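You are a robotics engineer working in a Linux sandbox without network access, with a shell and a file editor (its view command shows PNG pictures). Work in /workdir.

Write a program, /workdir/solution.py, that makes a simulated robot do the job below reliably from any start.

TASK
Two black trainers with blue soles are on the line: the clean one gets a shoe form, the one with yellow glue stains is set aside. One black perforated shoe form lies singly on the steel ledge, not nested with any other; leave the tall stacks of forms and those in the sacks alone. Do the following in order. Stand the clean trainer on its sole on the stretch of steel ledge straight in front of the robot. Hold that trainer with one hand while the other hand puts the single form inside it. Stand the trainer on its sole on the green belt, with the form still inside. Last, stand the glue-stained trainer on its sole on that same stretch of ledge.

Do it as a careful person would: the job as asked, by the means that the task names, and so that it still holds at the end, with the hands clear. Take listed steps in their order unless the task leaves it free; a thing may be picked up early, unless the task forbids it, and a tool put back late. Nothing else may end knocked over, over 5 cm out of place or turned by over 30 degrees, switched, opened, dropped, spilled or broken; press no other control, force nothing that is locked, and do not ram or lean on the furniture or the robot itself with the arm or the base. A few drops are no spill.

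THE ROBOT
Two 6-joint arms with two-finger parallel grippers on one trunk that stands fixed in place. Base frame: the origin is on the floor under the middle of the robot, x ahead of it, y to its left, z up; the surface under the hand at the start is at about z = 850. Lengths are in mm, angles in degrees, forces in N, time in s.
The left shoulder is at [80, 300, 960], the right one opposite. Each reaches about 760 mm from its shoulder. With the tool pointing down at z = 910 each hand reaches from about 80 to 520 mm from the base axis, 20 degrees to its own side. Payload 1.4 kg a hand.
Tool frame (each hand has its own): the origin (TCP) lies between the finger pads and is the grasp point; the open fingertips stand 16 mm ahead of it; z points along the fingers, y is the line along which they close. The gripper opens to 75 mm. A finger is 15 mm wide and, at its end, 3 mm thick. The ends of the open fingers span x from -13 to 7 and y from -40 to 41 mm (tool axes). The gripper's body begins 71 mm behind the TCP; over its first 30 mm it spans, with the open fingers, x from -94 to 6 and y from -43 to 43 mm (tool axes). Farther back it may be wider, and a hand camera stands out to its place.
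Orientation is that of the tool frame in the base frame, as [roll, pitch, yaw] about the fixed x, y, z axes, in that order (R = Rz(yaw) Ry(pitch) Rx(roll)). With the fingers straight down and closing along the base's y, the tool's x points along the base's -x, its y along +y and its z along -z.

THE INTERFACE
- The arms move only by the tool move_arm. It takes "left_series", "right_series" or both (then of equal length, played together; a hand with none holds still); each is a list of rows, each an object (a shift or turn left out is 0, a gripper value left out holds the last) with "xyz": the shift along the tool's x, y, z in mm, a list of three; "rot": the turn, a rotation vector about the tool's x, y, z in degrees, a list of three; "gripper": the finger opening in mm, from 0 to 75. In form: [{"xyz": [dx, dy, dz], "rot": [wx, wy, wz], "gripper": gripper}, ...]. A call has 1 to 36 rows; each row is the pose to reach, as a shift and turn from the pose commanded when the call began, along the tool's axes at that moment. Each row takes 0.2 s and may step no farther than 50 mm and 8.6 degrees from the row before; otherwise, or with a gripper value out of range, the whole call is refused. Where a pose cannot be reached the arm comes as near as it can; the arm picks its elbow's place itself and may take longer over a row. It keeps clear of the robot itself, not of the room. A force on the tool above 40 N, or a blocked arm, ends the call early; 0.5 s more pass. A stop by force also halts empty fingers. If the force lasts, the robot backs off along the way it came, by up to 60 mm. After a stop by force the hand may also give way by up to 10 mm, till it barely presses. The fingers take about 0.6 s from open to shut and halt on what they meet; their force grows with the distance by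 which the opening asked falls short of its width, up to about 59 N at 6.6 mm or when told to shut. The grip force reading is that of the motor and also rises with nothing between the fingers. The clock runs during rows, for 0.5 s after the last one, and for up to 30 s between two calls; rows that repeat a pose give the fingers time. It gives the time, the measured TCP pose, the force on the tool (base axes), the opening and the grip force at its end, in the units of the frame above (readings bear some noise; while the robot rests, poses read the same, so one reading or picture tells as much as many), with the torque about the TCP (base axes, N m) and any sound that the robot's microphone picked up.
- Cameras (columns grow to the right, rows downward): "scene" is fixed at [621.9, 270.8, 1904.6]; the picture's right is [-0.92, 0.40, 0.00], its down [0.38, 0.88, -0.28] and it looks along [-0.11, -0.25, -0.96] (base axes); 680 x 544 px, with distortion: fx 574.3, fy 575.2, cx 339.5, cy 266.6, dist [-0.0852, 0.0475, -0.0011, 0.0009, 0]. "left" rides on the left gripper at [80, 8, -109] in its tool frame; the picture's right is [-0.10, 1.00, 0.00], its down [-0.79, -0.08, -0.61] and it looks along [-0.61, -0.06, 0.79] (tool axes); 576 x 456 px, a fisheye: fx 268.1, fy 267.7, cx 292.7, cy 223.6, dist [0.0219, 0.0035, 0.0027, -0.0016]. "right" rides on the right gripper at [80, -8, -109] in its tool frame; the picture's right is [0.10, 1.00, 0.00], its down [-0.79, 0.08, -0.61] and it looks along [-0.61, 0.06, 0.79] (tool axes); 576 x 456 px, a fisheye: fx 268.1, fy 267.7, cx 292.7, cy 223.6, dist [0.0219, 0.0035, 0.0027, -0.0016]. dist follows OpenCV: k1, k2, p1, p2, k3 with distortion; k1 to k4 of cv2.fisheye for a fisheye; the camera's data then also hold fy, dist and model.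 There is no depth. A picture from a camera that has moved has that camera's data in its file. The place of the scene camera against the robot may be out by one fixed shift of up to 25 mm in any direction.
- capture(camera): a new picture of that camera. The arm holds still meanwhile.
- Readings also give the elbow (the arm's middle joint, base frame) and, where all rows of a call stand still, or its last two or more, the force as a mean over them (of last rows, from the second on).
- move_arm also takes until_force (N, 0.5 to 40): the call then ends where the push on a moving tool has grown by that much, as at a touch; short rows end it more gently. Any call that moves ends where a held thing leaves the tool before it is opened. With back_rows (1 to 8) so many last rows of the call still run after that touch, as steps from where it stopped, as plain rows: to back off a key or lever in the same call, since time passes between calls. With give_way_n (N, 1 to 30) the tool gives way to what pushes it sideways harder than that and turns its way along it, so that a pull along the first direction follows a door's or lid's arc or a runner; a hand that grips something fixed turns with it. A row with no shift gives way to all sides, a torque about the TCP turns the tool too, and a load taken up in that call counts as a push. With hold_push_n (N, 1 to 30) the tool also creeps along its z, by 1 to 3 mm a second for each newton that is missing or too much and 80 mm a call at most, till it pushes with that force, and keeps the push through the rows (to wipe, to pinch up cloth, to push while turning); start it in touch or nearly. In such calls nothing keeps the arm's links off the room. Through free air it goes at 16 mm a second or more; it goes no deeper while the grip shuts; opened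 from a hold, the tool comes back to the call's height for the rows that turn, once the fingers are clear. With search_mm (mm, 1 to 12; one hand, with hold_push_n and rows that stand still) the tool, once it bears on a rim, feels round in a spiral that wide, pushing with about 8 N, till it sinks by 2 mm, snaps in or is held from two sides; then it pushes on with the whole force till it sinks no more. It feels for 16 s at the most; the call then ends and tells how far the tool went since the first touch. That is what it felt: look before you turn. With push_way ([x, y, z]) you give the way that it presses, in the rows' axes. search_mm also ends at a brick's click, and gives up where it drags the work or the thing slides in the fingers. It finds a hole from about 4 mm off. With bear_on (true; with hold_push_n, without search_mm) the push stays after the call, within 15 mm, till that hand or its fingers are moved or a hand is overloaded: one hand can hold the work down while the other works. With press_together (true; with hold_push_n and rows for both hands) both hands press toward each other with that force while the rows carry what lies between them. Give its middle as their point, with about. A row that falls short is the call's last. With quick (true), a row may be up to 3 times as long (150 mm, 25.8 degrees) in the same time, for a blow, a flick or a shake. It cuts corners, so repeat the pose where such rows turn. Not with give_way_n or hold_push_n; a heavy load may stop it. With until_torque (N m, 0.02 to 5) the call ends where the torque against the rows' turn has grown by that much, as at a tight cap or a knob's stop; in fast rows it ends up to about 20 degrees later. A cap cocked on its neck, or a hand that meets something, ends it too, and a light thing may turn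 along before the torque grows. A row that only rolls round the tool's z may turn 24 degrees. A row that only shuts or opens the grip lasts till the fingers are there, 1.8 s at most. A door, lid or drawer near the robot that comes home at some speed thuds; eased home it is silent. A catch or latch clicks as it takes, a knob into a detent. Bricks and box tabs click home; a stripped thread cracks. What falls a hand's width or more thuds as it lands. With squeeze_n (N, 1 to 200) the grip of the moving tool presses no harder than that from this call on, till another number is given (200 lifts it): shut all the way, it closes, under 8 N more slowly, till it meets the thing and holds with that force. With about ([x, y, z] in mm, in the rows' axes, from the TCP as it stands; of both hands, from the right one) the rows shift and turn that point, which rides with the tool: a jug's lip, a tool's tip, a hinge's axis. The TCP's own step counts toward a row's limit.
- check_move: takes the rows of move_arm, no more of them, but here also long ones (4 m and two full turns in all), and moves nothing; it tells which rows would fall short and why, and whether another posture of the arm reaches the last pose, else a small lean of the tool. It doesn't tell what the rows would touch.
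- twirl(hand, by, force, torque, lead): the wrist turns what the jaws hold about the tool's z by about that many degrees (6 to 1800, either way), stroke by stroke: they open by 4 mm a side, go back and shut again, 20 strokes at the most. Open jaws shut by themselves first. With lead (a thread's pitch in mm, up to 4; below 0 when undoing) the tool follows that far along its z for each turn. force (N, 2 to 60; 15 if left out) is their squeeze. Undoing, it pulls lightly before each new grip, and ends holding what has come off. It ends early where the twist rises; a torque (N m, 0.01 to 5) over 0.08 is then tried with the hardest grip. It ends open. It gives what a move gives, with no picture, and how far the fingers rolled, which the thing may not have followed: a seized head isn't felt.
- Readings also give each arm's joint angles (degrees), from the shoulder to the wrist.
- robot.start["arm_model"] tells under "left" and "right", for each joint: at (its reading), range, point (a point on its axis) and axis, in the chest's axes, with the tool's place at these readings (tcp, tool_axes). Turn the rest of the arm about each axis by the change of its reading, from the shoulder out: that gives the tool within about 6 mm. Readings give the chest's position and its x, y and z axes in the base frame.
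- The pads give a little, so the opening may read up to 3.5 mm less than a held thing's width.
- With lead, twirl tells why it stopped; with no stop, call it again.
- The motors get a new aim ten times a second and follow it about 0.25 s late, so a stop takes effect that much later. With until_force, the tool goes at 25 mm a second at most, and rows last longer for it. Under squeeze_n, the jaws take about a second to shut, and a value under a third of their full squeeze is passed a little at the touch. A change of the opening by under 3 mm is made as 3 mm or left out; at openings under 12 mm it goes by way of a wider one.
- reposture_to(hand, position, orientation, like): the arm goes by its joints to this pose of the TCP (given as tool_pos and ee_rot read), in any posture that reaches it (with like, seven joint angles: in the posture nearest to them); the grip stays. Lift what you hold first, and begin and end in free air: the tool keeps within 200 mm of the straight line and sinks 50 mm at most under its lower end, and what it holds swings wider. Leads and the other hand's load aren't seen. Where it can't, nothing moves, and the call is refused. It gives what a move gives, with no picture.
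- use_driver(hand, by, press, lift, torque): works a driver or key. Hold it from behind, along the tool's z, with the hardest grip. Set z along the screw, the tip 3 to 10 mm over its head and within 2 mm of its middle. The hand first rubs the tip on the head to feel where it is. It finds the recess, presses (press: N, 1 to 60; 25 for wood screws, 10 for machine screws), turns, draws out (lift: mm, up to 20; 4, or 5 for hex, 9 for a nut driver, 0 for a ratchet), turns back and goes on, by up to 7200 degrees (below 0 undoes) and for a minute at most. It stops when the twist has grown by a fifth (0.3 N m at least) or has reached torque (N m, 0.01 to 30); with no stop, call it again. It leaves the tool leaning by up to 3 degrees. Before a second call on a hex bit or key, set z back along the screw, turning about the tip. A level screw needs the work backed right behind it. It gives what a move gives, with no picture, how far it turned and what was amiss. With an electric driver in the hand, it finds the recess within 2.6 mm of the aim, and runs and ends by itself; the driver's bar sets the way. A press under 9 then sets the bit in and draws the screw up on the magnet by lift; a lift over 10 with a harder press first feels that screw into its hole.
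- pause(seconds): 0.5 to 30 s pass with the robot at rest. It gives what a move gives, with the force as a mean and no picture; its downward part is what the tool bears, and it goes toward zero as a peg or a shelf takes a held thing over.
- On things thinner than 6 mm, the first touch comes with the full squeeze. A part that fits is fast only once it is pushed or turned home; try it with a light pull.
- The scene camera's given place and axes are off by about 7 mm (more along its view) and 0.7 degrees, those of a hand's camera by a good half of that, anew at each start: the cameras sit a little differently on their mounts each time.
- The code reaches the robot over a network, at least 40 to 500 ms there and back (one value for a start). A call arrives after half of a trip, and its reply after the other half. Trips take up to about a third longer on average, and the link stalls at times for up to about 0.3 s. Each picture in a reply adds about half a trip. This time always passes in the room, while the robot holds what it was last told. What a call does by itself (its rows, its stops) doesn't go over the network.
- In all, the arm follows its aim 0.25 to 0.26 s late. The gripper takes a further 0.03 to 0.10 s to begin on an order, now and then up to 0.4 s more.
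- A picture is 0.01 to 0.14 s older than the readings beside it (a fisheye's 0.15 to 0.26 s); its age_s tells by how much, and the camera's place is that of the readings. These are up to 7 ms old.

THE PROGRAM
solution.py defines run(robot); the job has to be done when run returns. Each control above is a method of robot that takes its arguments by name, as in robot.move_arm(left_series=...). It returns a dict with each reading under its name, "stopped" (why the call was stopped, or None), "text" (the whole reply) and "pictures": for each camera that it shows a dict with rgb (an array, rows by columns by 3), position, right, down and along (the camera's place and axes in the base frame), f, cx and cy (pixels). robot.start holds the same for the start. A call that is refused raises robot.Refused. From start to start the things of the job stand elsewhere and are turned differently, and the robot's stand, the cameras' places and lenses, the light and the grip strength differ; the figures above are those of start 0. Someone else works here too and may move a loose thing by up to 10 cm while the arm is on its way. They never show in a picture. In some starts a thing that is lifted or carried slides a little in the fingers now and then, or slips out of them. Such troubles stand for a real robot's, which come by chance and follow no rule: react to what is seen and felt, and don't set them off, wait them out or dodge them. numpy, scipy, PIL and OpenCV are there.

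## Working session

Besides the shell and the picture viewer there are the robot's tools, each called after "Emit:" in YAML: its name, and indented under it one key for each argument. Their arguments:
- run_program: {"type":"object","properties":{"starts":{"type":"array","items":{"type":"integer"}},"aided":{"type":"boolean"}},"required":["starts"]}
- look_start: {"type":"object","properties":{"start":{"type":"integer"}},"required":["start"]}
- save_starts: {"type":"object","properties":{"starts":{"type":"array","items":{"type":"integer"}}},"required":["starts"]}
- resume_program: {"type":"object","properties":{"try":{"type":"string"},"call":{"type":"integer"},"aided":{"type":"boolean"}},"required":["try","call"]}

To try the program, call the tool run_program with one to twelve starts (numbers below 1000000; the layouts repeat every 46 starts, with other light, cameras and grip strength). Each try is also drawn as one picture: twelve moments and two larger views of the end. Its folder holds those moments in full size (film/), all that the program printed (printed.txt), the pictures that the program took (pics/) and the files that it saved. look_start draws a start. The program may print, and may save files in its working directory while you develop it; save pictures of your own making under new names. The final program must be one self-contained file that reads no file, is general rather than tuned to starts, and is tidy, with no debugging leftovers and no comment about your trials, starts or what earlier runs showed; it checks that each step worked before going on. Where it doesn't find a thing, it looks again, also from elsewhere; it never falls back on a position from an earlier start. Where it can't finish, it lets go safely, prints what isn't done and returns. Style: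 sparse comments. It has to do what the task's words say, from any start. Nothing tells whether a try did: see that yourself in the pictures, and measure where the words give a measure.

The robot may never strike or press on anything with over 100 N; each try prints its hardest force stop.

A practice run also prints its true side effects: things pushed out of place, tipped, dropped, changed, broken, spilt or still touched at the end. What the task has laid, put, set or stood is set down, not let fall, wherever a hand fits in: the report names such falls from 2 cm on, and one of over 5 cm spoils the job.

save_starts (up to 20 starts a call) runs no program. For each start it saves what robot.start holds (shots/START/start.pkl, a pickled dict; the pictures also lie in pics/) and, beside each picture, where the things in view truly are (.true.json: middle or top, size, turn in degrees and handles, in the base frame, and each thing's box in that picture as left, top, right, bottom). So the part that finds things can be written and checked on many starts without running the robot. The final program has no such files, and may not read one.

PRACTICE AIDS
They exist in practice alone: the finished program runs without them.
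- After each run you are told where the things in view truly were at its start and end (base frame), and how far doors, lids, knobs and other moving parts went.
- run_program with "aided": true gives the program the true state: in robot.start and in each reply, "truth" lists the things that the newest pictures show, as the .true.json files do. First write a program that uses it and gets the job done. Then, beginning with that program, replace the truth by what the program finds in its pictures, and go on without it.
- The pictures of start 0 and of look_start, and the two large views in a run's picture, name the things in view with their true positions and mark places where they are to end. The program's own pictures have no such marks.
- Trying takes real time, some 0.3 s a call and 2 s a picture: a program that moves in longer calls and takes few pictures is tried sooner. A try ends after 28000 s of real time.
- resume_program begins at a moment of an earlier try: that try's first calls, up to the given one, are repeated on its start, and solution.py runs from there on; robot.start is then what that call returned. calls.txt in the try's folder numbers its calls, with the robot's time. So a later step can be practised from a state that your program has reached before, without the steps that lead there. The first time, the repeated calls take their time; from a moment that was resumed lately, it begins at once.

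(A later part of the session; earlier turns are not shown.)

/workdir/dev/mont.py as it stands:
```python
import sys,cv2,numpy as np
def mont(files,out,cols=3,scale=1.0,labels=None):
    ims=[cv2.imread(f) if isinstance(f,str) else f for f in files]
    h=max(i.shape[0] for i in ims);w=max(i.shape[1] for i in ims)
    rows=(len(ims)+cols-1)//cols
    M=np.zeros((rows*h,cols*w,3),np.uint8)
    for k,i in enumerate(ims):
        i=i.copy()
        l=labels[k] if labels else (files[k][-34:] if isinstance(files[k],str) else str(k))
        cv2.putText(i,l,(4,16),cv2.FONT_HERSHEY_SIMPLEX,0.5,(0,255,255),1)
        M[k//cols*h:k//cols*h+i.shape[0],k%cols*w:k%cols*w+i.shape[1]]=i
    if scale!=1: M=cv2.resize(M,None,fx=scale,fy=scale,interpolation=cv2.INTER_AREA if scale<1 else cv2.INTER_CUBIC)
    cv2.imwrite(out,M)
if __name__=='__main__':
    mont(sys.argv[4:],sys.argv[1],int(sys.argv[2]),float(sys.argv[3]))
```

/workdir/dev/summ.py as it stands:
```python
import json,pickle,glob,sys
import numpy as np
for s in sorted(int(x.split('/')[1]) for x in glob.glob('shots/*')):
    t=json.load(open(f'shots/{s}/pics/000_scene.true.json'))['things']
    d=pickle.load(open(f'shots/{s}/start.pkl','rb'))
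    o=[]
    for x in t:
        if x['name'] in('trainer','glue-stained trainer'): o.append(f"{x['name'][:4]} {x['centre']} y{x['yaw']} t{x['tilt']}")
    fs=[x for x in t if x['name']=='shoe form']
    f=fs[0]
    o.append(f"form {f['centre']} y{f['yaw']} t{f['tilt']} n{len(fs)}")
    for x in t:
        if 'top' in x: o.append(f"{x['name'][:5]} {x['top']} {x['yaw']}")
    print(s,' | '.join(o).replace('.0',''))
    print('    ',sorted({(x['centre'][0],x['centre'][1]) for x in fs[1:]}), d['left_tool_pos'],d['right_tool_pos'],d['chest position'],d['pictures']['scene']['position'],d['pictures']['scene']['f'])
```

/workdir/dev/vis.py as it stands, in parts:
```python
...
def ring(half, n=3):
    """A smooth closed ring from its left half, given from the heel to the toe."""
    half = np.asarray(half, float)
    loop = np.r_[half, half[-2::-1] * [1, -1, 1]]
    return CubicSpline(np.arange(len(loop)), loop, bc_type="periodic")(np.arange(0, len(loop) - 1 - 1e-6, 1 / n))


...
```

```bash
cd /workdir; cat dev/env.py dev/shape0.py dev/shapefit.py dev/xlib.py dev/x3.py
```

```text
import sys,pickle,json,glob
sys.path.insert(0,'/workdir/dev')
exec(open('/workdir/dev/kin.py').read()+open('/workdir/dev/vis.py').read())
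from mont import mont
np.set_printoptions(precision=1,suppress=True,linewidth=170)
def frame(c, heading, z): return pose(turn(UP, heading), [c[0], c[1], z])
def mount(h):
    s=SIDE[h];r=np.array([-0.097*s,0.995,-0.001]);a=unit([-0.609,-0.060*s,0.791]);r=unit(r-a*(r@a))
    return pose(np.c_[r,np.cross(a,r),a],[80,7.8*s,-109.4])
def small(v): return pose(Rot.from_rotvec(np.radians(v[:3])).as_matrix(),v[3:])
def overlay(cam,items,s=2,crop=None,g=0.6):
    im=cv2.resize((255*(cam.rgb[...,::-1]/255.)**g).astype(np.uint8),None,fx=s,fy=s,interpolation=cv2.INTER_CUBIC)
    pts=[]
    for mesh,T in items:
        e,n,cue,sg,l=mesh.outline(cam,T);uv=(cam.pixels(place(T,mesh.points))+0.5)*s-0.5;pts.append(uv)
        for (a,b),c in zip(mesh.edges[e],cue): cv2.line(im,tuple(np.int32(uv[a]*16)),tuple(np.int32(uv[b]*16)),{1:(0,0,255),2:(0,255,255),3:(255,0,255)}[c],1,cv2.LINE_AA,4)
    if crop:
        uv=np.concatenate(pts);c=(np.clip(uv.min(0),0,2000)+np.minimum(uv.max(0),im.shape[1::-1]))/2;im=cv2.getRectSubPix(im,crop,tuple(map(float,c)))
    return im
def handcam(pic,hand,gap=75):
    cam=Camera(pic);cam.mount=mount(hand);cam.tool=cam.T@inv(cam.mount)
    for P in finger_points(gap): hide(cam,place(inv(cam.mount),P),5)
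    cam.blind[305:,150:440]=1
    return cam
def standing(cam,S):
    # x: object dx,dy,dheading | tool rot(3) shift(3)
    if cam.fisheye:
        def model(x):
            T=pose(Rot.from_rotvec(np.radians(x[3:6])).as_matrix()@cam.tool[:3,:3],cam.tool[:3,3]+x[6:])
            return inv(T@cam.mount)@pose(turn(UP,x[2])@S[:3,:3],S[:3,3]+[x[0],x[1],0])
    else:
        def model(x):
            T=pose(Rot.from_rotvec(np.radians(x[3:6])).as_matrix()@cam.T[:3,:3],cam.T[:3,3]+x[6:])
            return inv(T)@pose(turn(UP,x[2])@S[:3,:3],S[:3,3]+[x[0],x[1],0])
    return model
import numpy as np
TR=np.array([
 [[-124,-119,-106,-85,-55,-20,15,50,85,108,121,125],[0,20,34,40,38,34,40,45,41,29,15,0],[2,1,0,0,0,0,0,0,3,8,11,12]],
 [[-128,-123,-109,-85,-55,-20,15,50,85,111,125,130],[0,21,36,43,41,37,43,48,44,32,17,0],[13,12,11,11,11,11,11,11,12,16,19,20]],
 [[-122,-117,-105,-85,-55,-20,15,50,85,108,121,125],[0,19,33,39,39,38,41,44,40,29,15,0],[35,35,34,33,30,27,24,22,22,25,27,28]],
 [[-119,-115,-103,-85,-55,-20,15,48,78,97,107,110],[0,18,31,38,39,39,40,39,33,23,12,0],[60,60,58,56,55,54,53,50,47,46,46,46]],
 [[-117,-113,-102,-85,-58,-28,3,32,56,69,75,77],[0,17,30,37,38,38,37,33,26,18,9,0],[85,83,76,70,66,67,66,64,64,65,66,66]],
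 [[-120,-116,-104,-86,-60,-32,-5,14,26,33,37,38],[0,18,32,39,41,40,37,32,25,17,9,0],[92,90,83,77,72,73,73,71,73,75,76,76]],
 [[-114,-111,-101,-85,-60,-32,-5,12,22,28,31,32],[0,16,28,34,36,36,34,29,22,15,8,0],[97,95,88,82,77,78,76,72,73,75,76,76]],
 [[-109,-106,-98,-84,-60,-32,-5,10,20,26,29,30],[0,14,24,29,31,31,31,27,20,14,7,0],[92,90,83,77,72,73,73,69,70,72,73,73]],
 [[-115,-111,-100,-85,-60,-32,-5,10,20,26,29,30],[0,16,28,34,34,33,35,34,28,18,9,0],[32,32,31,30,28,26,24,23,22,22,22,22]],
],float)
FM=np.array([
 [[-62.5,-62.5,-61,-45,-20,10,35,52,60,62.5],[0,12,22,27,33,34,30,21,11,0],[0]*10],
 [[-62.5,-62.5,-61,-45,-20,10,35,52,60,62.5],[0,12,22,27,33,34,30,21,11,0],[5]*10],
 [[-62.5,-62.5,-61,-45,-22,4,25,37,42,43],[0,9,17,21,26,26,22,15,8,0],[22,22,22,23,23,21,18,17,17,17]],
 [[-62,-62,-60,-48,-32,-14,0,7,10,11],[0,4,8,11,14,14,12,8,4,0],[35,34,33,35,35,33,31,31,31,31]],
 [[-50,-50,-49,-45,-38,-30,-24,-21,-20,-19],[0,1,2,3,4,4,3,2,1,0],[37,37,37,38,39,39,38,38,38,38]],
],float)
FM=np.array([[-62.5,-50,-32,-12,10,32,48,58,62.5],[22,26,31,34,34,30.5,23,13,0],[33,37,39,36,31,23,15,9,5]],float)
exec(open('dev/env.py').read())
import shape0,os
from cam import start,truth
which=sys.argv[1]
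def log(r): return pickle.load(open(glob.glob(f'runs/{r:03d}_*/log.pkl')[0],'rb'))
V=[]
def add(L,idx,S,gap=75):
    for i in idx:
        if L[i][1]!='scene':V.append([handcam(L[i][2]['pictures'][L[i][1]],L[i][1],gap),S])
A,B,C=log(4),log(7),log(8)
if which=='T':
    add(A,range(12),frame([670,-266],95,848));add(A,(13,14,15,16,17,19,20,21,22,24,25),frame([656,67],106,848))
    add(B,(0,),frame([704,-124],6,848),40);add(B,range(6,len(B)),frame([429,-110],11,850))
    add(C,range(3,13),frame([418,-59],-57,850));add(C,range(17,22),frame([423,-36],-62,850));add(C,range(17,22),frame([694,129],244,848))
    p0=shape0.TR.copy();build=lambda p:trainer_mesh(p.reshape(shape0.TR.shape))
    sig=np.full(p0.shape,4.0);sig[:,1,[0,-1]]=1e-3;sig[:,0,3:8]=1;sig[0,2,2:8]=.3;sig[6]=2
else:
    add(A,range(12,26),frame([463,-62],265,850));add(C,range(16,23),frame([472,100],-26,850));add(B,range(6,len(B)),frame([472,100],-26,850))
    p0=np.r_[shape0.FM.ravel(),.8,.9];build=lambda p:form_mesh(p[:-2].reshape(3,-1),p[-2:])
    sig=np.r_[np.full(9,.2),np.full(8,4.),1e-3,np.full(9,4.),.3,.3]
for s in range(0,60,2):
    if not os.path.exists(f'shots/{s}'):continue
    cam=Camera(start(s)['pictures']['scene']);t=truth(s)
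    for x in ([x for x in t if 'trainer' in x['name']] if which=='T' else [x for x in t if x['name']=='shoe form'][:1]):
        V.append([cam,frame(x['centre'],x['yaw']+90,848 if which=='T' else 850)])
p0=p0.ravel();sig=sig.ravel();p=p0.copy();M=build(p)
SG=lambda cam:np.array([1,1,.5,2.5,2.5,2,4,4,4.]) if cam.fisheye else np.array([1,1,.4,.5,.5,.5,15,15,12.])
for v in V:
    cam,S=v;m=standing(cam,S);x,sc=slide(cam,M,m,np.zeros(9),SG(cam),36 if cam.fisheye else 20)
    x,sh=refine(cam,M,m,x,SG(cam));v+=[m,x,sh]
print(np.array([v[4]*100 for v in V]).astype(int))
for it in range(14):
    M=build(p);D=np.stack([(build(p+d).points-M.points)/.01 for d in np.eye(len(p))*.01],-1) if it==0 or which=='F' else D
    H=np.diag(sig**-2.);g=-(p-p0)/sig**2;reach=6 if it<4 else 4 if it<8 else 3
    if which=='T':
        P=p.reshape(shape0.TR.shape);idx=np.arange(len(p)).reshape(P.shape)
        for r in range(9):
            for c in range(3):
                for k in range(1,11):
                    J=np.zeros(len(p));J[idx[r,c,k-1:k+2]]=[1,-2,1];H+=np.outer(J,J)/4;g-=J*(J@(p-p0))/4
        for r in (4,5,6):
            for c in range(3):
                for k in range(12):
                    J=np.zeros(len(p));J[idx[r:r+2,c,k]]=[1,-1];H+=np.outer(J,J)/4;g-=J*(J@(p-p0))/4
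    cons=[(0,1,130.5),(1,1,48)] if which=='T' else [(1,1,34.5),(2,1,39)]
    for ax,sg,val in cons:
        k=np.argmax(M.points[:,ax]*sg);J=D[k,ax];H+=np.outer(J,J)*20;g+=J*(val-M.points[k,ax])*20
    upd=[]
    for v in V:
        cam,S,m,x,_=v
        if it in(5,9) and v[4]<.7: x,_=slide(cam,M,m,np.zeros(9),SG(cam),36 if cam.fisheye else 20)
        x,sh=refine(cam,M,m,x,SG(cam),(8,6,reach));v[3:]=x,sh
        if sh<(.4 if it<5 else .6):continue
        e,n,cue,sign,l=M.outline(cam,m(x));Pm=M.points[M.edges[e]].mean(1)
        off=lambda xx,Q:np.einsum('ij,ij->i',cam.pixels(place(m(xx),Q)),n)
        r,st=find_edges(cam,cam.pixels(place(m(x),Pm)),n,cue,sign,reach);o=off(x,Pm)
        w=np.minimum(l,12)/12*st/(1+(r/(.3*reach))**2)
        Jx=np.stack([(off(x+d,Pm)-o)/.05 for d in np.eye(9)*.05],1);J3=np.stack([(off(x,Pm+d)-o)/.05 for d in np.eye(3)*.05],1)
        Jp=np.einsum('ij,ijk->ik',J3,D[M.edges[e]].mean(1))
        Hx=Jx.T*w@Jx+np.diag(SG(cam)**-2.);Hxp=Jx.T*w@Jp;gx=Jx.T@(w*r)-x/SG(cam)**2
        H+=Jp.T*w@Jp-Hxp.T@np.linalg.solve(Hx,Hxp);g+=Jp.T@(w*r)-Hxp.T@np.linalg.solve(Hx,gx)
    p=p+np.linalg.solve(H,g);print(it,np.mean([v[4] for v in V]).round(3),end='; ')
print();print(np.array([v[4]*100 for v in V]).astype(int))
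np.save(f'dev/shape_{which}.npy',p);M=build(p);print(M.points.min(0),M.points.max(0))
np.set_printoptions(precision=2 if which=='F' else 0);print(p.reshape(shape0.TR.shape).round().astype(int) if which=='T' else p)
X=np.array([v[3] for v in V if v[0].fisheye and v[4]>.6]);np.set_printoptions(precision=1);print('hand',X.mean(0),X.std(0))
X=np.array([v[3] for v in V if not v[0].fisheye and v[4]>.6]);print('scene',X.mean(0),X.std(0))
sel=eval(sys.argv[2])
mont([overlay(V[i][0],[(M,V[i][2](V[i][3]))],2 if V[i][0].fisheye and which=='T' else 3,(480,400)) for i in sel],'view/a.png',4,1,[str(i) for i in sel])

import pickle
np.set_printoptions(precision=1, suppress=True, linewidth=160)


def read_pose(r, hand):
    return pose(Rot.from_euler("xyz", r[hand + "_ee_rot"], degrees=True).as_matrix(), r[hand + "_tool_pos"])


def gap(A, B):
    return np.linalg.norm(A[:3, 3] - B[:3, 3]), np.degrees(Rot.from_matrix(A[:3, :3].T @ B[:3, :3]).magnitude())


class Arm:
    def __init__(self, robot, hand):
        self.robot, self.hand = robot, hand
        self.last = robot.start
        self.cmd = read_pose(robot.start, hand)

    def at(self):
        return read_pose(self.last, self.hand)

    def play(self, path, grip=None, **kw):
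        for i in range(0, len(path), 36):
            rows = []
            for T in path[i:i + 36]:
                D = np.linalg.inv(self.cmd) @ T
                row = {"xyz": D[:3, 3].tolist(), "rot": np.degrees(Rot.from_matrix(D[:3, :3]).as_rotvec()).tolist()}
                if grip is not None:
                    row["gripper"] = grip
                rows.append(row)
            self.last = self.robot.move_arm(**{self.hand + "_series": rows}, **kw)
            self.cmd = path[i:i + 36][-1]
            extra = [l for l in self.last["text"].split("\n") if not l.startswith(("left_", "right_", "chest", "time_s", "left joints", "right joints"))]
            if extra:
                print("TEXT", extra)
            if self.last["stopped"]:
                print("STOP", self.last["stopped"])
                self.cmd = self.at()
                break
        return self.last

    def line(self, T, step=35, **kw):
        d, a = gap(self.cmd, T)
        n = int(max(d / step, a / 7, 1) + 0.999)
        v = Rot.from_matrix(self.cmd[:3, :3].T @ T[:3, :3]).as_rotvec()
        return self.play([pose(self.cmd[:3, :3] @ Rot.from_rotvec(v * s).as_matrix(), self.cmd[:3, 3] * (1 - s) + T[:3, 3] * s)
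                          for s in np.arange(1, n + 1) / n], **kw)

    def joint(self, T, **kw):
        a, b = ik(self.hand, self.cmd)[0], ik(self.hand, T)[0]
        n = 1
        while True:
            path = [self.cmd] + [fk(self.hand, a + (b - a) * s)[0] for s in np.arange(1, n + 1) / n]
            g = np.array([gap(A, B) for A, B in zip(path, path[1:])]).max(0)
            if g[0] < 42 and g[1] < 7.5:
                return self.play(path[1:], **kw)
            n += 1

    def sync(self, T=None):
        T = self.cmd if T is None else T
        self.last = self.robot.reposture_to(hand=self.hand, position=T[:3, 3].tolist(), orientation=Rot.from_matrix(T[:3, :3]).as_euler("xyz", degrees=True).tolist())
        self.cmd = T

    def settle(self, T, tol=2.5, n=3):
        for _ in range(n):
            e = T[:3, 3] - self.at()[:3, 3]
            if np.linalg.norm(e) < tol or np.linalg.norm(self.cmd[:3, 3] + e - T[:3, 3]) > 30:
                break
            self.line(pose(T[:3, :3], self.cmd[:3, 3] + e))

    def grip(self, w, n=1, **kw):
        return self.play([self.cmd] * n, grip=w, **kw)

    def show(self, tag=""):
        h, r = self.hand, self.last
        E = np.linalg.inv(self.cmd) @ self.at()
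        print(tag, h[0], "t%.1f" % r["time_s"], np.array(r[h + "_tool_pos"]), "err", self.at()[:3, 3] - self.cmd[:3, 3],
              np.degrees(Rot.from_matrix(self.at()[:3, :3] @ self.cmd[:3, :3].T).as_rotvec()), "F", np.array(r[h + "_contact_force"]),
              "gap", r[h + "_finger_gap"], r[h + "_grip_force"])


LOG = []


def snap(robot, cam, tag=""):
    r = robot.capture(camera=cam)
    LOG.append((tag, cam, {k: v for k, v in r.items()}))
    return r


def save():
    pickle.dump(LOG, open("log.pkl", "wb"))


def thing(r, name):
    t = r["truth"]
    t = t["things"] if isinstance(t, dict) else t
    x = [x for x in t if x["name"] == name][0]
    return np.array(x["centre"]), x["yaw"] + 90


def view_pose(hand, target, az, el, dist, roll=0):
    R = tool([0, 0, 0], az, el, roll)[:3, :3]
    cam = np.array([80, 8 * SIDE[hand], -109.0])
    look = np.array([-np.sin(np.radians(13)), 0, np.cos(np.radians(13))])
    return pose(R, np.array(target) - R @ (cam + dist * look))


def frame(c, heading, z):
    return pose(turn(UP, heading), [c[0], c[1], z])


def shift(T, d):
    return pose(T[:3, :3], T[:3, 3] + d)


def along(T, d):
    return T @ pose(np.eye(3), d)


def state(robot, cam="scene", tag=""):
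    r = snap(robot, cam, tag)
    out, forms = [], 0
    for x in r["truth"]:
        n = x["name"]
        if n == "shoe form":
            forms += 1
            if abs(x["centre"][1]) > 230 or forms > 1:
                continue
        if "tongue" in n:
            out.append(f"tongue {x['now']}")
        elif "size" in x and "centre" in x:
            out.append(f"{n[:6]} {x['centre']} h{x['yaw'] + 90} t{x['tilt']} z{x['foot_top_z']}")
    print("  T", tag, " | ".join(out).replace(".0", ""))
    return r


def run(robot):
    R, L = Arm(robot, "right"), Arm(robot, "left")
    R.sync(); L.sync()
    S = frame([429, -110], 11, 850)
    G = tool([-55, -36, 62], 0, 80)
    R.joint(shift(S @ G, [0, 0, 70]), grip=36)
    R.line(S @ G, step=15); R.settle(S @ G); R.show("in")
    R.grip(0); R.show("shut"); state(robot)
    R.line(shift(S @ G, [0, 0, 80]), step=20)
    S = frame([420, -50], -55, 850)
    R.joint(shift(S @ G, [0, 0, 80])); R.show("over"); state(robot)
    R.line(shift(S @ G, [0, 0, -5]), step=12); R.show("down")
    R.line(R.at()); R.grip(30); R.line(shift(R.cmd, [0, 0, 80]), step=20); R.grip(75)
    g, h = thing(state(robot), "glue-stained trainer")
    S = frame(g, h, 850)
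    for el, az in ((60, 10), (45, 0), (30, 10), (30, 40), (45, 40), (60, 45), (60, 80), (45, 75), (35, 90)):
        T = view_pose("right", g + [0, 0, 5], az, el, 260)
        q, m, l = ik("right", T)
        if m < 3 or l < 3 or q[0] < -2:
            print("skip", az, el); continue
        R.joint(T); snap(robot, "right", f"{az} {el}")
    G = tool([102, 0, 32], 180, 70)
    R.joint(shift(S @ G, [0, 0, 110]))
    snap(robot, "right", "over toe")
    R.line(S @ G, step=15); R.settle(S @ G); R.show("toe"); state(robot, "right", "toe")
    R.grip(0, squeeze_n=25); R.grip(0); R.show("toe shut"); state(robot, "right", "toe shut"); state(robot)
    F = frame([472, 100], -26, 850)
    for el, az in ((75, -60), (55, -70), (40, -60), (35, -30), (55, -26)):
        L.joint(view_pose("left", [472, 100, 865], az, el, 200)); snap(robot, "left", f"f {az} {el}")
    G = tool([-48, 0, 24], 0, 65)
    L.joint(shift(F @ G, [0, 0, 50])); snap(robot, "left", "f over")
    L.line(F @ G, step=12); L.settle(F @ G); L.show("form"); state(robot, "left", "f in")
    L.grip(0, squeeze_n=20); L.grip(0); L.show("form shut"); state(robot, "left", "f shut")
    L.line(shift(F @ G, [0, 0, 110]), step=20); L.show("lift"); state(robot, "left", "f lift"); state(robot)
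    save()
```

```bash
cd /workdir; python - <<'E'
import re
s=open('dev/vis.py').read()
s=s.replace("""    loop = np.r_[half, half[-2::-1] * [1, -1, 1]]
""","""    loop = np.r_[half, half[-2:0:-1] * [1, -1, 1], half[:1]]
""")
open('dev/vis.py','w').write(s)
E
time python dev/shapefit.py T "[0,3,6,9,12,15,18,21,25,30,35,40]"
```

```text
[65 64 59 71 75 72 69 65 63 68 66 73 91 87 87 78 86 85 67 67 67 74 69 44 52 49 52 45 44 42 47 57 49 52 46 55 67 67 47 58 57 61 55 63 46 56 53 59 34 59 67 75 82 70 69 80
 80 76 91 81 76 74 72 86 83 77 73 71 69 81 79 80 83 84 84 73 79 68 83 85 85 75 77 70 76 76 84 81 92 79 83 68 75 82 83 82 81 81 68 73 87 75 81 86 84 77 78 82 81 78 85 72
 72 76 82]
0 0.72; 1 0.816; 2 0.835; 3 0.844; 4 0.85; 5 0.849; 6 0.85; 7 0.848; 8 0.851; 9 0.852; 10 0.851; 11 0.852; 12 0.853; 13 0.856; 
[87 86 84 84 88 90 87 89 84 82 79 86 87 99 85 86 86 87 80 83 79 78 80 90 72 87 83 84 77 79 80 82 84 99 81 76 83 65 57 71 78 66 68 79 66 86 87 67 95 98 95 88 99 92 97 86
 90 83 93 83 84 82 87 93 92 87 91 85 83 88 90 90 85 85 90 89 87 83 88 88 91 83 89 76 91 89 89 90 93 90 88 85 77 90 92 83 90 78 88 85 89 81 87 85 87 89 84 90 91 89 87 84
 83 84 88]
[-130.   -48.4   -0.2] [130.5  48.4 110. ]
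[[[-124 -118 -103  -84  -55  -20   15   50   86  110  123  128]
  [   0   19   31   37   36   33   38   42   39   29   15    0]
  [  12    7    1    0    0    0    0    0    5    9   13   14]]

 [[-126 -121 -108  -84  -55  -20   15   50   86  113  126  131]
  [   0   20   35   43   43   38   44   48   45   35   19    0]
  [  18   13    8    6    5    6    5    6   10   17   21   22]]

 [[-119 -115 -103  -84  -55  -20   15   50   84  108  122  127]
  [   0   18   30   37   37   35   39   43   38   27   14    0]
  [  40   40   40   38   33   29   25   23   24   29   33   36]]

 [[-119 -114 -102  -85  -55  -20   15   48   79   99  111  115]
  [   0   17   30   39   41   39   40   42   37   27   14    0]
  [  60   61   60   59   60   60   60   57   53   51   51   50]]

 [[-114 -110 -100  -84  -58  -28    3   32   57   70   76   78]
  [   0   16   28   35   38   39   38   35   29   21   10    0]
  [  87   85   79   72   68   69   68   66   67   67   68   67]]

 [[-115 -112 -101  -85  -60  -32   -5   14   26   34   38   39]
  [   0   17   30   39   41   39   38   35   27   18   10    0]
  [  93   93   87   81   75   74   74   72   74   75   77   77]]

 [[-110 -108  -99  -84  -59  -32   -5   11   22   28   31   32]
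  [   0   16   28   35   37   38   37   31   23   16    8    0]
  [  98   98   93   87   79   80   78   72   74   75   76   76]]

 [[-103 -101  -94  -83  -60  -32   -5   10   20   26   29   30]
  [   0   13   21   27   32   33   34   29   21   15    7    0]
  [  93   94   89   83   77   77   75   70   70   72   73   73]]

 [[-112 -109  -99  -85  -60  -32   -5   10   20   26   29   30]
  [   0   15   27   34   37   35   35   34   28   18    9    0]
  [  33   31   27   24   22   22   22   22   22   23   22   22]]]
hand [ 0.3  0.1 -0.  -0.  -0.3  0.4 -4.  -1.2 -0.1] [0.2 0.3 0.1 1.3 2.6 1.  2.7 4.  5.3]
scene [-0.   0.   0.   0.   0.  -0.   0.7 -1.5 -8. ] [0.  0.  0.2 0.2 0.2 0.3 7.2 4.6 6.4]
real	0m40.902s
user	1m12.978s
sys	0m0.779s
```

View /workdir/view/a.png

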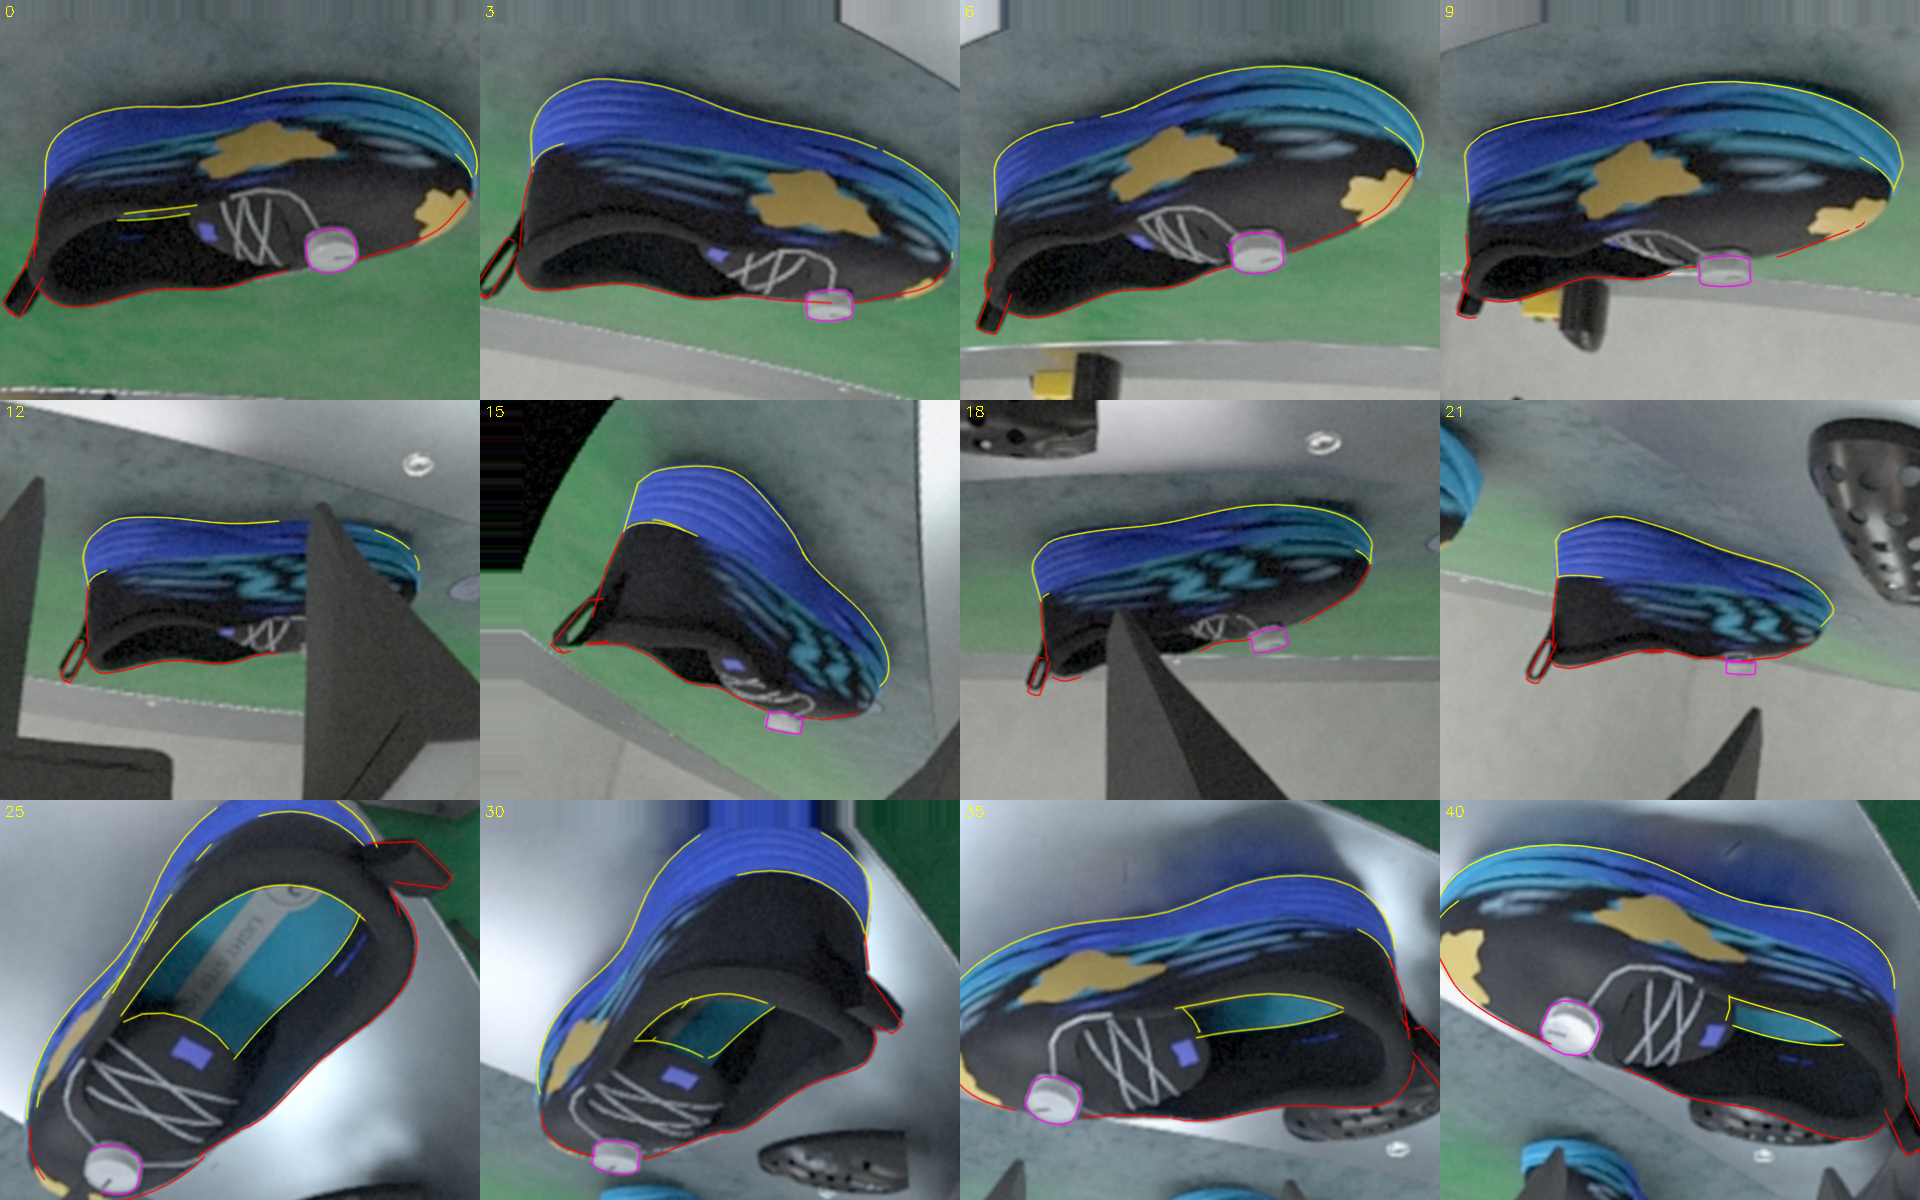

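```bash
cd /workdir; time python dev/shapefit.py F "[0,3,6,9,12,14,15,16,17,18,19,20]"
```

```text
[ 73  65  72  81  79  81  68  73  79  96  81  76  59  67  85  94  81  66 100 100  66  75  69  75  70  94  89  91  81  32  91  90 100 100 100 100 100 100  96  96 100 100
 100  96 100  99  94  74  49 100  92 100 100 100  83 100 100 100 100 100  94 100]
0 0.89; 1 0.934; 2 0.955; 3 0.96; 4 0.965; 5 0.962; 6 0.964; 7 0.964; 8 0.961; 9 0.964; 10 0.964; 11 0.962; 12 0.962; 13 0.962; 
[100 100 100 100  94 100 100  97 100  94  84  93  97  87 100  93  89 100 100 100  86 100  90  94  90  97  97  98 100  33 100 100 100 100 100 100 100 100 100  99 100 100
 100 100 100 100 100  94  52 100 100 100 100 100  96 100 100 100 100 100 100 100]
[-62.3 -34.1   0. ] [62.5 34.1 39.5]
[-62.3  -50.   -31.99 -12.01  10.    32.    47.98  58.03  62.49  21.05  25.49  30.78  33.74  33.69  30.52  24.32  15.42   0.    37.47  39.5   38.31  34.63  28.28  19.25
   9.81   6.3    3.26   0.66   2.11]
hand [ 0.1 -0.1 -0.  -0.1  0.3  0.7 -0.9  2.   1.6] [0.1 0.1 0.1 1.4 3.  1.  2.2 2.2 3.3]
scene [-0.   0.  -0.  -0.  -0.1  0.   2.5 -1.1 -3.3] [0.  0.  0.  0.1 0.2 0.1 8.3 5.4 3.7]
real	0m15.461s
user	0m15.144s
sys	0m0.526s
```

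View /workdir/view/a.png

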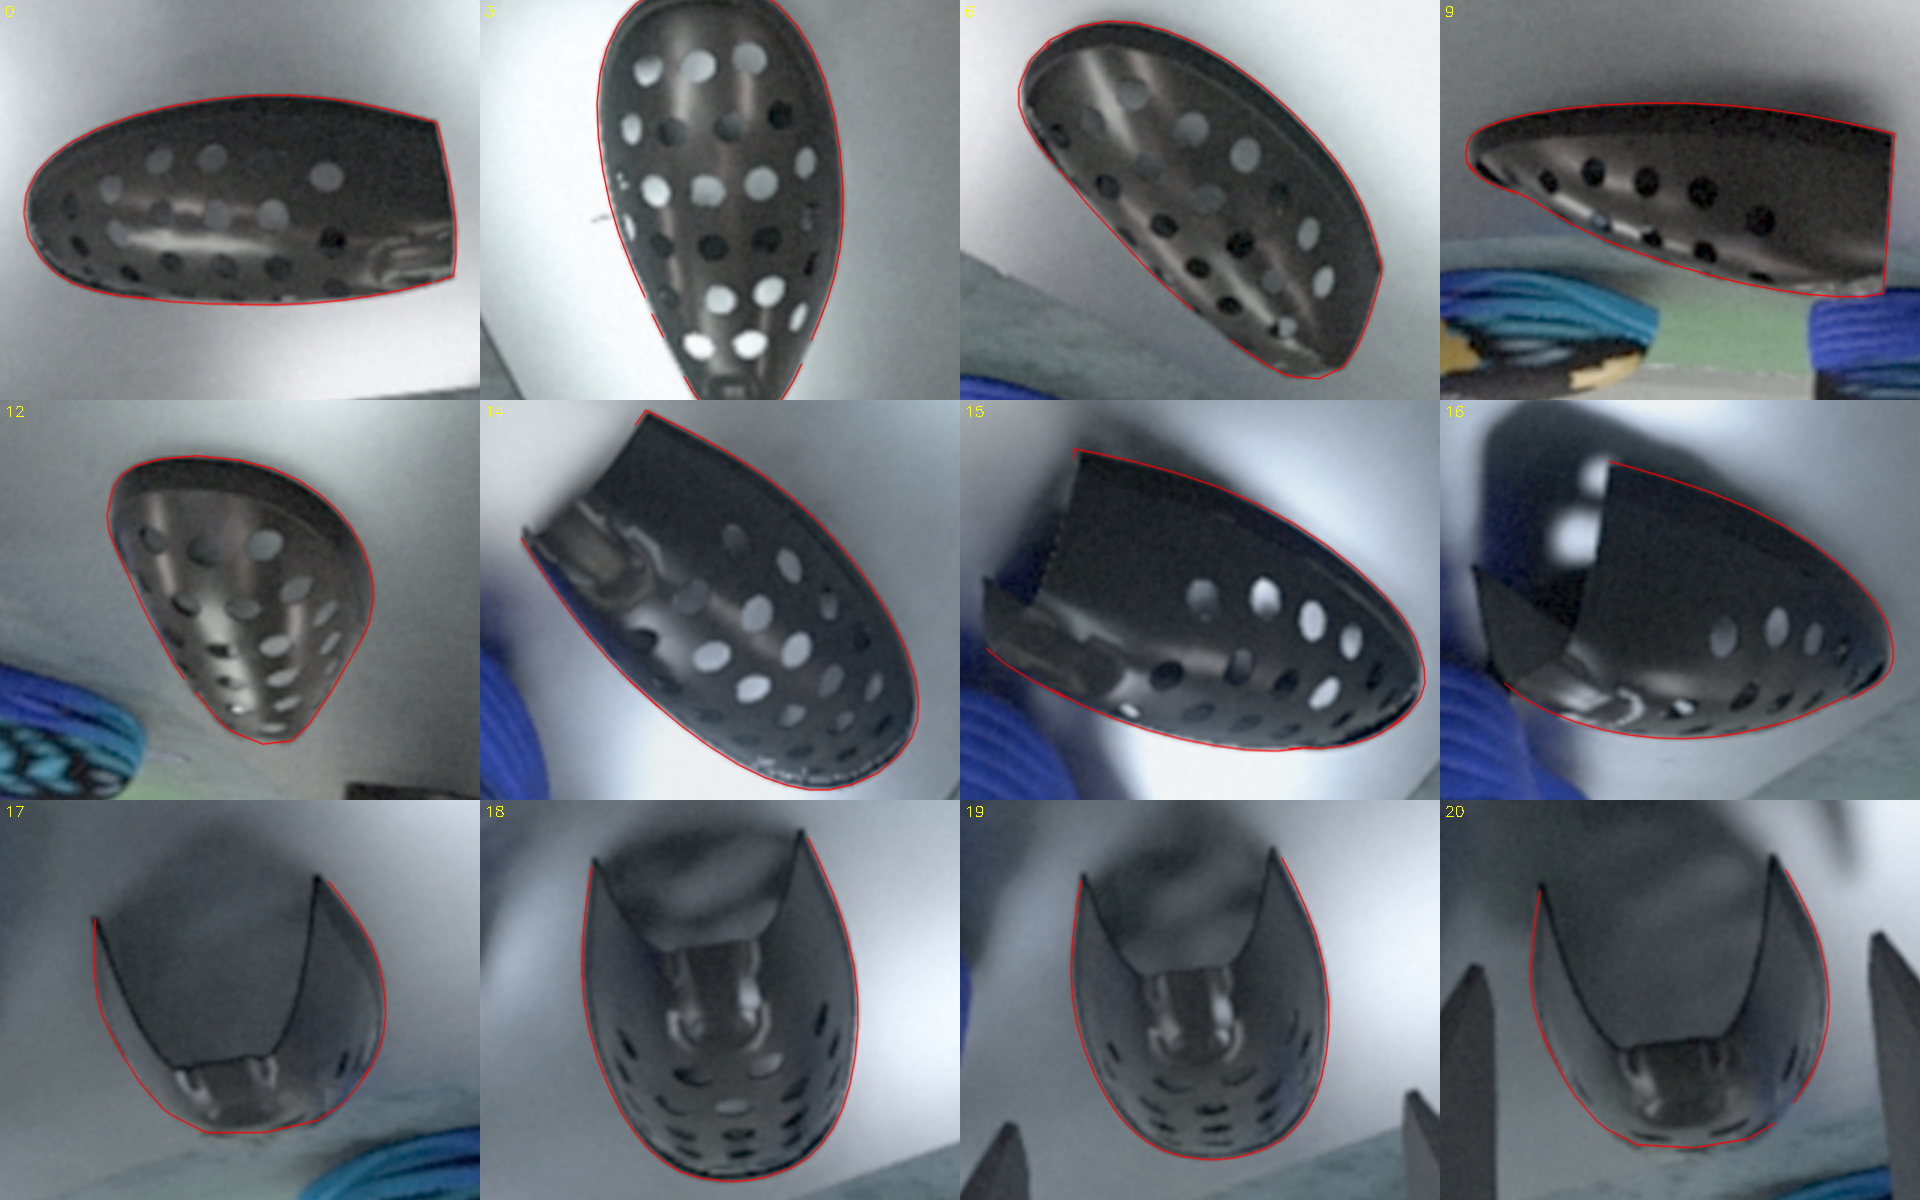

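```bash
cd /workdir
ls runs/008_start19 runs/008_start19/film; python dev/summ.py 2>/dev/null | sed -n 1,48p | cut -c1-200
```

```text
runs/008_start19:
calls.txt
film
film.png
log.pkl
pics
printed.txt
solution.py

runs/008_start19/film:
00_0s.png
01_12s.png
02_24s.png
03_35s.png
04_47s.png
05_53s.png
06_59s.png
07_65s.png
08_78s.png
09_86s.png
10_97s.png
11_99s.png
0 trai [801, 183, 903] y110 t0 | glue [809, -122, 903] y170 t0 | form [478, 0, 869] y-123 t0 n12 | steel [430, 50, 850] -90 | green [840, 200, 848] -90
     [(427.0, -345.0), (436.0, 396.0)] [498.5, 300.7, 889.0] [387.3, -222.6, 884.1] [-0.2, 0.2, 960.1] [ 621.9  270.8 1904.6] 574.3
1 trai [771, -31, 903] y-93 t0 | glue [693, -241, 903] y-56 t0 | form [414, -43, 869] y-63 t0 n12 | steel [430, -50, 850] -90 | green [840, 100, 848] -90
     [(436.0, 296.0)] [380.1, 410.0, 886.5] [397.6, -301.1, 884.4] [-0.2, -0.1, 960.1] [ 730.4  311.5 1908.4] 668.2
2 trai [813, 119, 903] y150 t0 | glue [713, -185, 903] y42 t0 | form [370, -28, 869] y-45 t0 n13 | steel [430, -50, 850] -90
     [(436.0, 296.0)] [378.8, 408.0, 885.9] [393.6, -301.9, 884.4] [-0.0, 0.0, 960.0] [ 221.3  147.5 1878.8] 524.4
3 trai [758, 25, 903] y36 t0 | glue [786, -258, 903] y57 t0 | form [445, -25, 869] y-19 t0 n12 | steel [430, -50, 850] -90 | green [840, 100, 848] -90
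     [(436.0, 296.0)] [378.5, 411.7, 886.7] [396.8, -301.2, 884.4] [-0.1, 0.1, 960.0] [ 560.9  304.7 1993.2] 653.0
4 trai [782, 165, 903] y-16 t0 | glue [724, -147, 903] y-154 t0 | form [398, 48, 869] y120 t0 n13 | steel [430, 50, 850] -90
     [(427.0, -345.0), (436.0, 396.0)] [496.9, 299.5, 887.3] [389.2, -221.3, 884.5] [0.1, -0.0, 959.9] [ 608.6  -43.2 1928.1] 430.0
5 trai [734, 83, 903] y115 t0 | glue [690, -179, 903] y151 t0 | form [461, -55, 869] y88 t0 n12 | steel [430, -50, 850] -90 | green [840, 100, 848] -90
     [(436.0, 296.0)] [378.7, 409.9, 885.0] [396.3, -302.9, 884.2] [-0.0, 0.1, 960.1] [ 566.3  -39.8 1938.3] 502.8
6 trai [712, 63, 903] y36 t0 | glue [655, -269, 903] y-157 t0 | form [399, -84, 869] y140 t0 n12 | steel [430, -50, 850] -90 | green [840, 100, 848] -90
     [(436.0, 296.0)] [378.6, 410.5, 886.1] [398.2, -302.8, 884.3] [-0.1, -0.0, 960.0] [ 863.5   73.4 1899. ] 614.5
7 trai [731, 77, 903] y-125 t0 | glue [773, -252, 903] y12 t0 | form [455, -68, 869] y-61 t0 n13 | steel [430, -100, 850] -90
     [(436.0, 246.0)] [377.6, 407.9, 886.5] [397.5, -300.8, 884.3] [0.2, -0.1, 960.2] [ 601.  -213.3 1981.4] 465.4
8 trai [728, 108, 903] y-63 t0 | glue [710, -228, 903] y4 t0 | form [398, 7, 869] y35 t0 n12 | steel [430, -50, 850] -90 | green [840, 100, 848] -90
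     [(436.0, 296.0)] [378.7, 411.3, 887.3] [397.5, -302.0, 884.5] [-0.0, 0.1, 959.9] [ 308.9   30.5 1930. ] 525.5
9 trai [786, -41, 903] y70 t0 | glue [805, -302, 903] y69 t0 | form [483, 83, 869] y10 t0 n12 | steel [430, -50, 850] -90 | green [840, 100, 848] -90
     [(436.0, 296.0)] [380.5, 409.4, 887.4] [398.1, -300.7, 884.5] [0.1, -0.0, 959.9] [ 319.2  108.3 2014.5] 523.6
10 trai [713, 12, 903] y149 t0 | glue [754, -234, 903] y-103 t0 | form [423, -21, 869] y-95 t0 n12 | steel [430, -50, 850] -90 | green [840, 100, 848] -90
     [(436.0, 296.0)] [379.1, 408.9, 886.1] [397.2, -302.3, 884.5] [0.0, 0.0, 959.9] [ 321.6  156.9 1959.4] 570.3
11 trai [814, 146, 903] y48 t0 | glue [769, -146, 903] y-37 t0 | form [447, 59, 869] y-165 t0 n12 | steel [430, -50, 850] -90 | green [840, 100, 848] -90
     [(436.0, 296.0)] [378.3, 408.2, 887.1] [397.9, -298.2, 884.5] [0.2, -0.1, 960.1] [ 583.2   98.7 1946. ] 546.0
12 trai [725, 110, 903] y-166 t0 | glue [693, -185, 903] y128 t0 | form [499, 126, 869] y39 t0 n12 | steel [430, 50, 850] -90 | green [840, 200, 848] -90
     [(436.0, 396.0)] [498.0, 297.1, 889.9] [390.7, -220.4, 888.8] [-0.1, -0.0, 960.0] [ 631.2  336.2 1886.3] 643.6
13 trai [692, 135, 903] y34 t0 | glue [720, -205, 903] y67 t0 | form [450, 11, 869] y-22 t0 n12 | steel [430, 50, 850] -90 | green [840, 200, 848] -90
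     [(436.0, 396.0)] [497.5, 299.9, 887.7] [384.9, -222.9, 884.4] [0.1, 0.0, 960.0] [ 364.4 -133.1 1938.8] 532.1
14 trai [831, 294, 903] y136 t0 | glue [737, -47, 903] y-31 t0 | form [484, 163, 869] y140 t0 n12 | steel [430, 250, 850] -90 | green [840, 400, 848] -90
     [(487.0, -257.0)] [398.5, 302.6, 885.6] [306.4, -302.0, 884.5] [0.0, -0.0, 960.0] [ 828.1 -138.7 1961.3] 514.2
15 trai [824, 233, 903] y-178 t0 | glue [806, -101, 903] y113 t0 | form [476, 169, 869] y121 t0 n12 | steel [430, 150, 850] -90 | green [840, 300, 848] -90
     [(427.0, -245.0), (487.0, -357.0)] [397.1, 300.1, 886.0] [291.9, -377.2, 884.7] [-0.2, -0.3, 960.0] [ 801.1  315.4 1944. ] 552.5
16 trai [812, 196, 903] y84 t0 | glue [797, -95, 903] y143 t0 | form [375, 84, 869] y85 t0 n12 | steel [430, 50, 850] -90 | green [840, 200, 848] -90
     [(436.0, 396.0)] [497.3, 299.1, 884.1] [383.3, -222.7, 882.6] [-0.1, -0.2, 960.1] [ 336.1  -92.7 1904.7] 414.7
17 trai [744, 167, 903] y-61 t0 | glue [755, -152, 903] y12 t0 | form [505, -12, 869] y1 t0 n13 | steel [430, 50, 850] -90
     [(427.0, -345.0), (436.0, 396.0)] [497.5, 300.0, 885.5] [388.7, -222.3, 885.7] [0.1, 0.1, 959.9] [ 231.1  -79.  1873.5] 464.9
18 trai [806, 96, 903] y50 t0 | glue [741, -168, 903] y131 t0 | form [390, 3, 869] y-31 t0 n12 | steel [430, 50, 850] -90 | green [840, 200, 848] -90
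     [(427.0, -345.0), (436.0, 396.0)] [498.8, 296.3, 889.6] [387.0, -221.4, 884.8] [-0.0, -0.0, 960.1] [ 657.7  -56.8 1937.2] 439.8
19 trai [694, 129, 903] y154 t0 | glue [704, -124, 903] y-84 t0 | form [472, 100, 869] y-116 t0 n12 | steel [430, 0, 850] -90 | green [840, 150, 848] -90
     [(427.0, -395.0), (436.0, 346.0)] [388.4, 220.7, 886.3] [498.0, -298.1, 873.5] [-0.1, 0.1, 960.1] [ 559.9  -52.6 1904.3] 474.9
20 trai [688, 127, 903] y-72 t0 | glue [742, -117, 903] y-75 t0 | form [464, -101, 869] y0 t0 n12 | steel [430, -50, 850] -90 | green [840, 100, 848] -90
     [(436.0, 296.0)] [378.0, 411.3, 885.9] [394.3, -297.4, 884.3] [-0.2, 0.1, 959.9] [ 589.  -176.9 1903.9] 484.8
22 trai [831, 251, 903] y70 t0 | glue [780, -100, 903] y163 t0 | form [432, 12, 869] y-40 t0 n12 | steel [430, 50, 850] -90 | green [840, 200, 848] -90
     [(427.0, -345.0), (436.0, 396.0)] [498.9, 297.1, 886.3] [386.6, -221.5, 884.4] [0.0, 0.0, 959.9] [ 759.9 -167.3 1892.5] 482.4
23 trai [663, 142, 904] y-74 t1 | glue [649, -132, 903] y150 t0 | form [472, -63, 869] y26 t0 n12 | steel [430, 0, 850] -90 | green [840, 150, 848] -90
     [(427.0, -395.0), (436.0, 346.0)] [386.5, 222.7, 885.1] [497.8, -297.1, 876.4] [0.1, 0.0, 960.2] [ 427.8 -165.8 1879.3] 605.6
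24 trai [728, -30, 903] y58 t0 | glue [810, -277, 903] y116 t0 | form [417, -29, 869] y123 t0 n12 | steel [430, -50, 850] -90 | green [840, 100, 848] -90
     [(436.0, 296.0)] [380.1, 409.0, 886.6] [397.4, -300.5, 884.8] [-0.1, -0.2, 960.0] [ 310.6  -73.8 2008.8] 568.0
```

```bash
cd /workdir; python dev/mont.py view/a.png 3 1 runs/008_start19/film/{05,06,08,09,10,11}_*.png; python -c "
from PIL import Image; print(Image.open('runs/008_start19/film/10_97s.png').size)"
```

```text
(640, 400)
```

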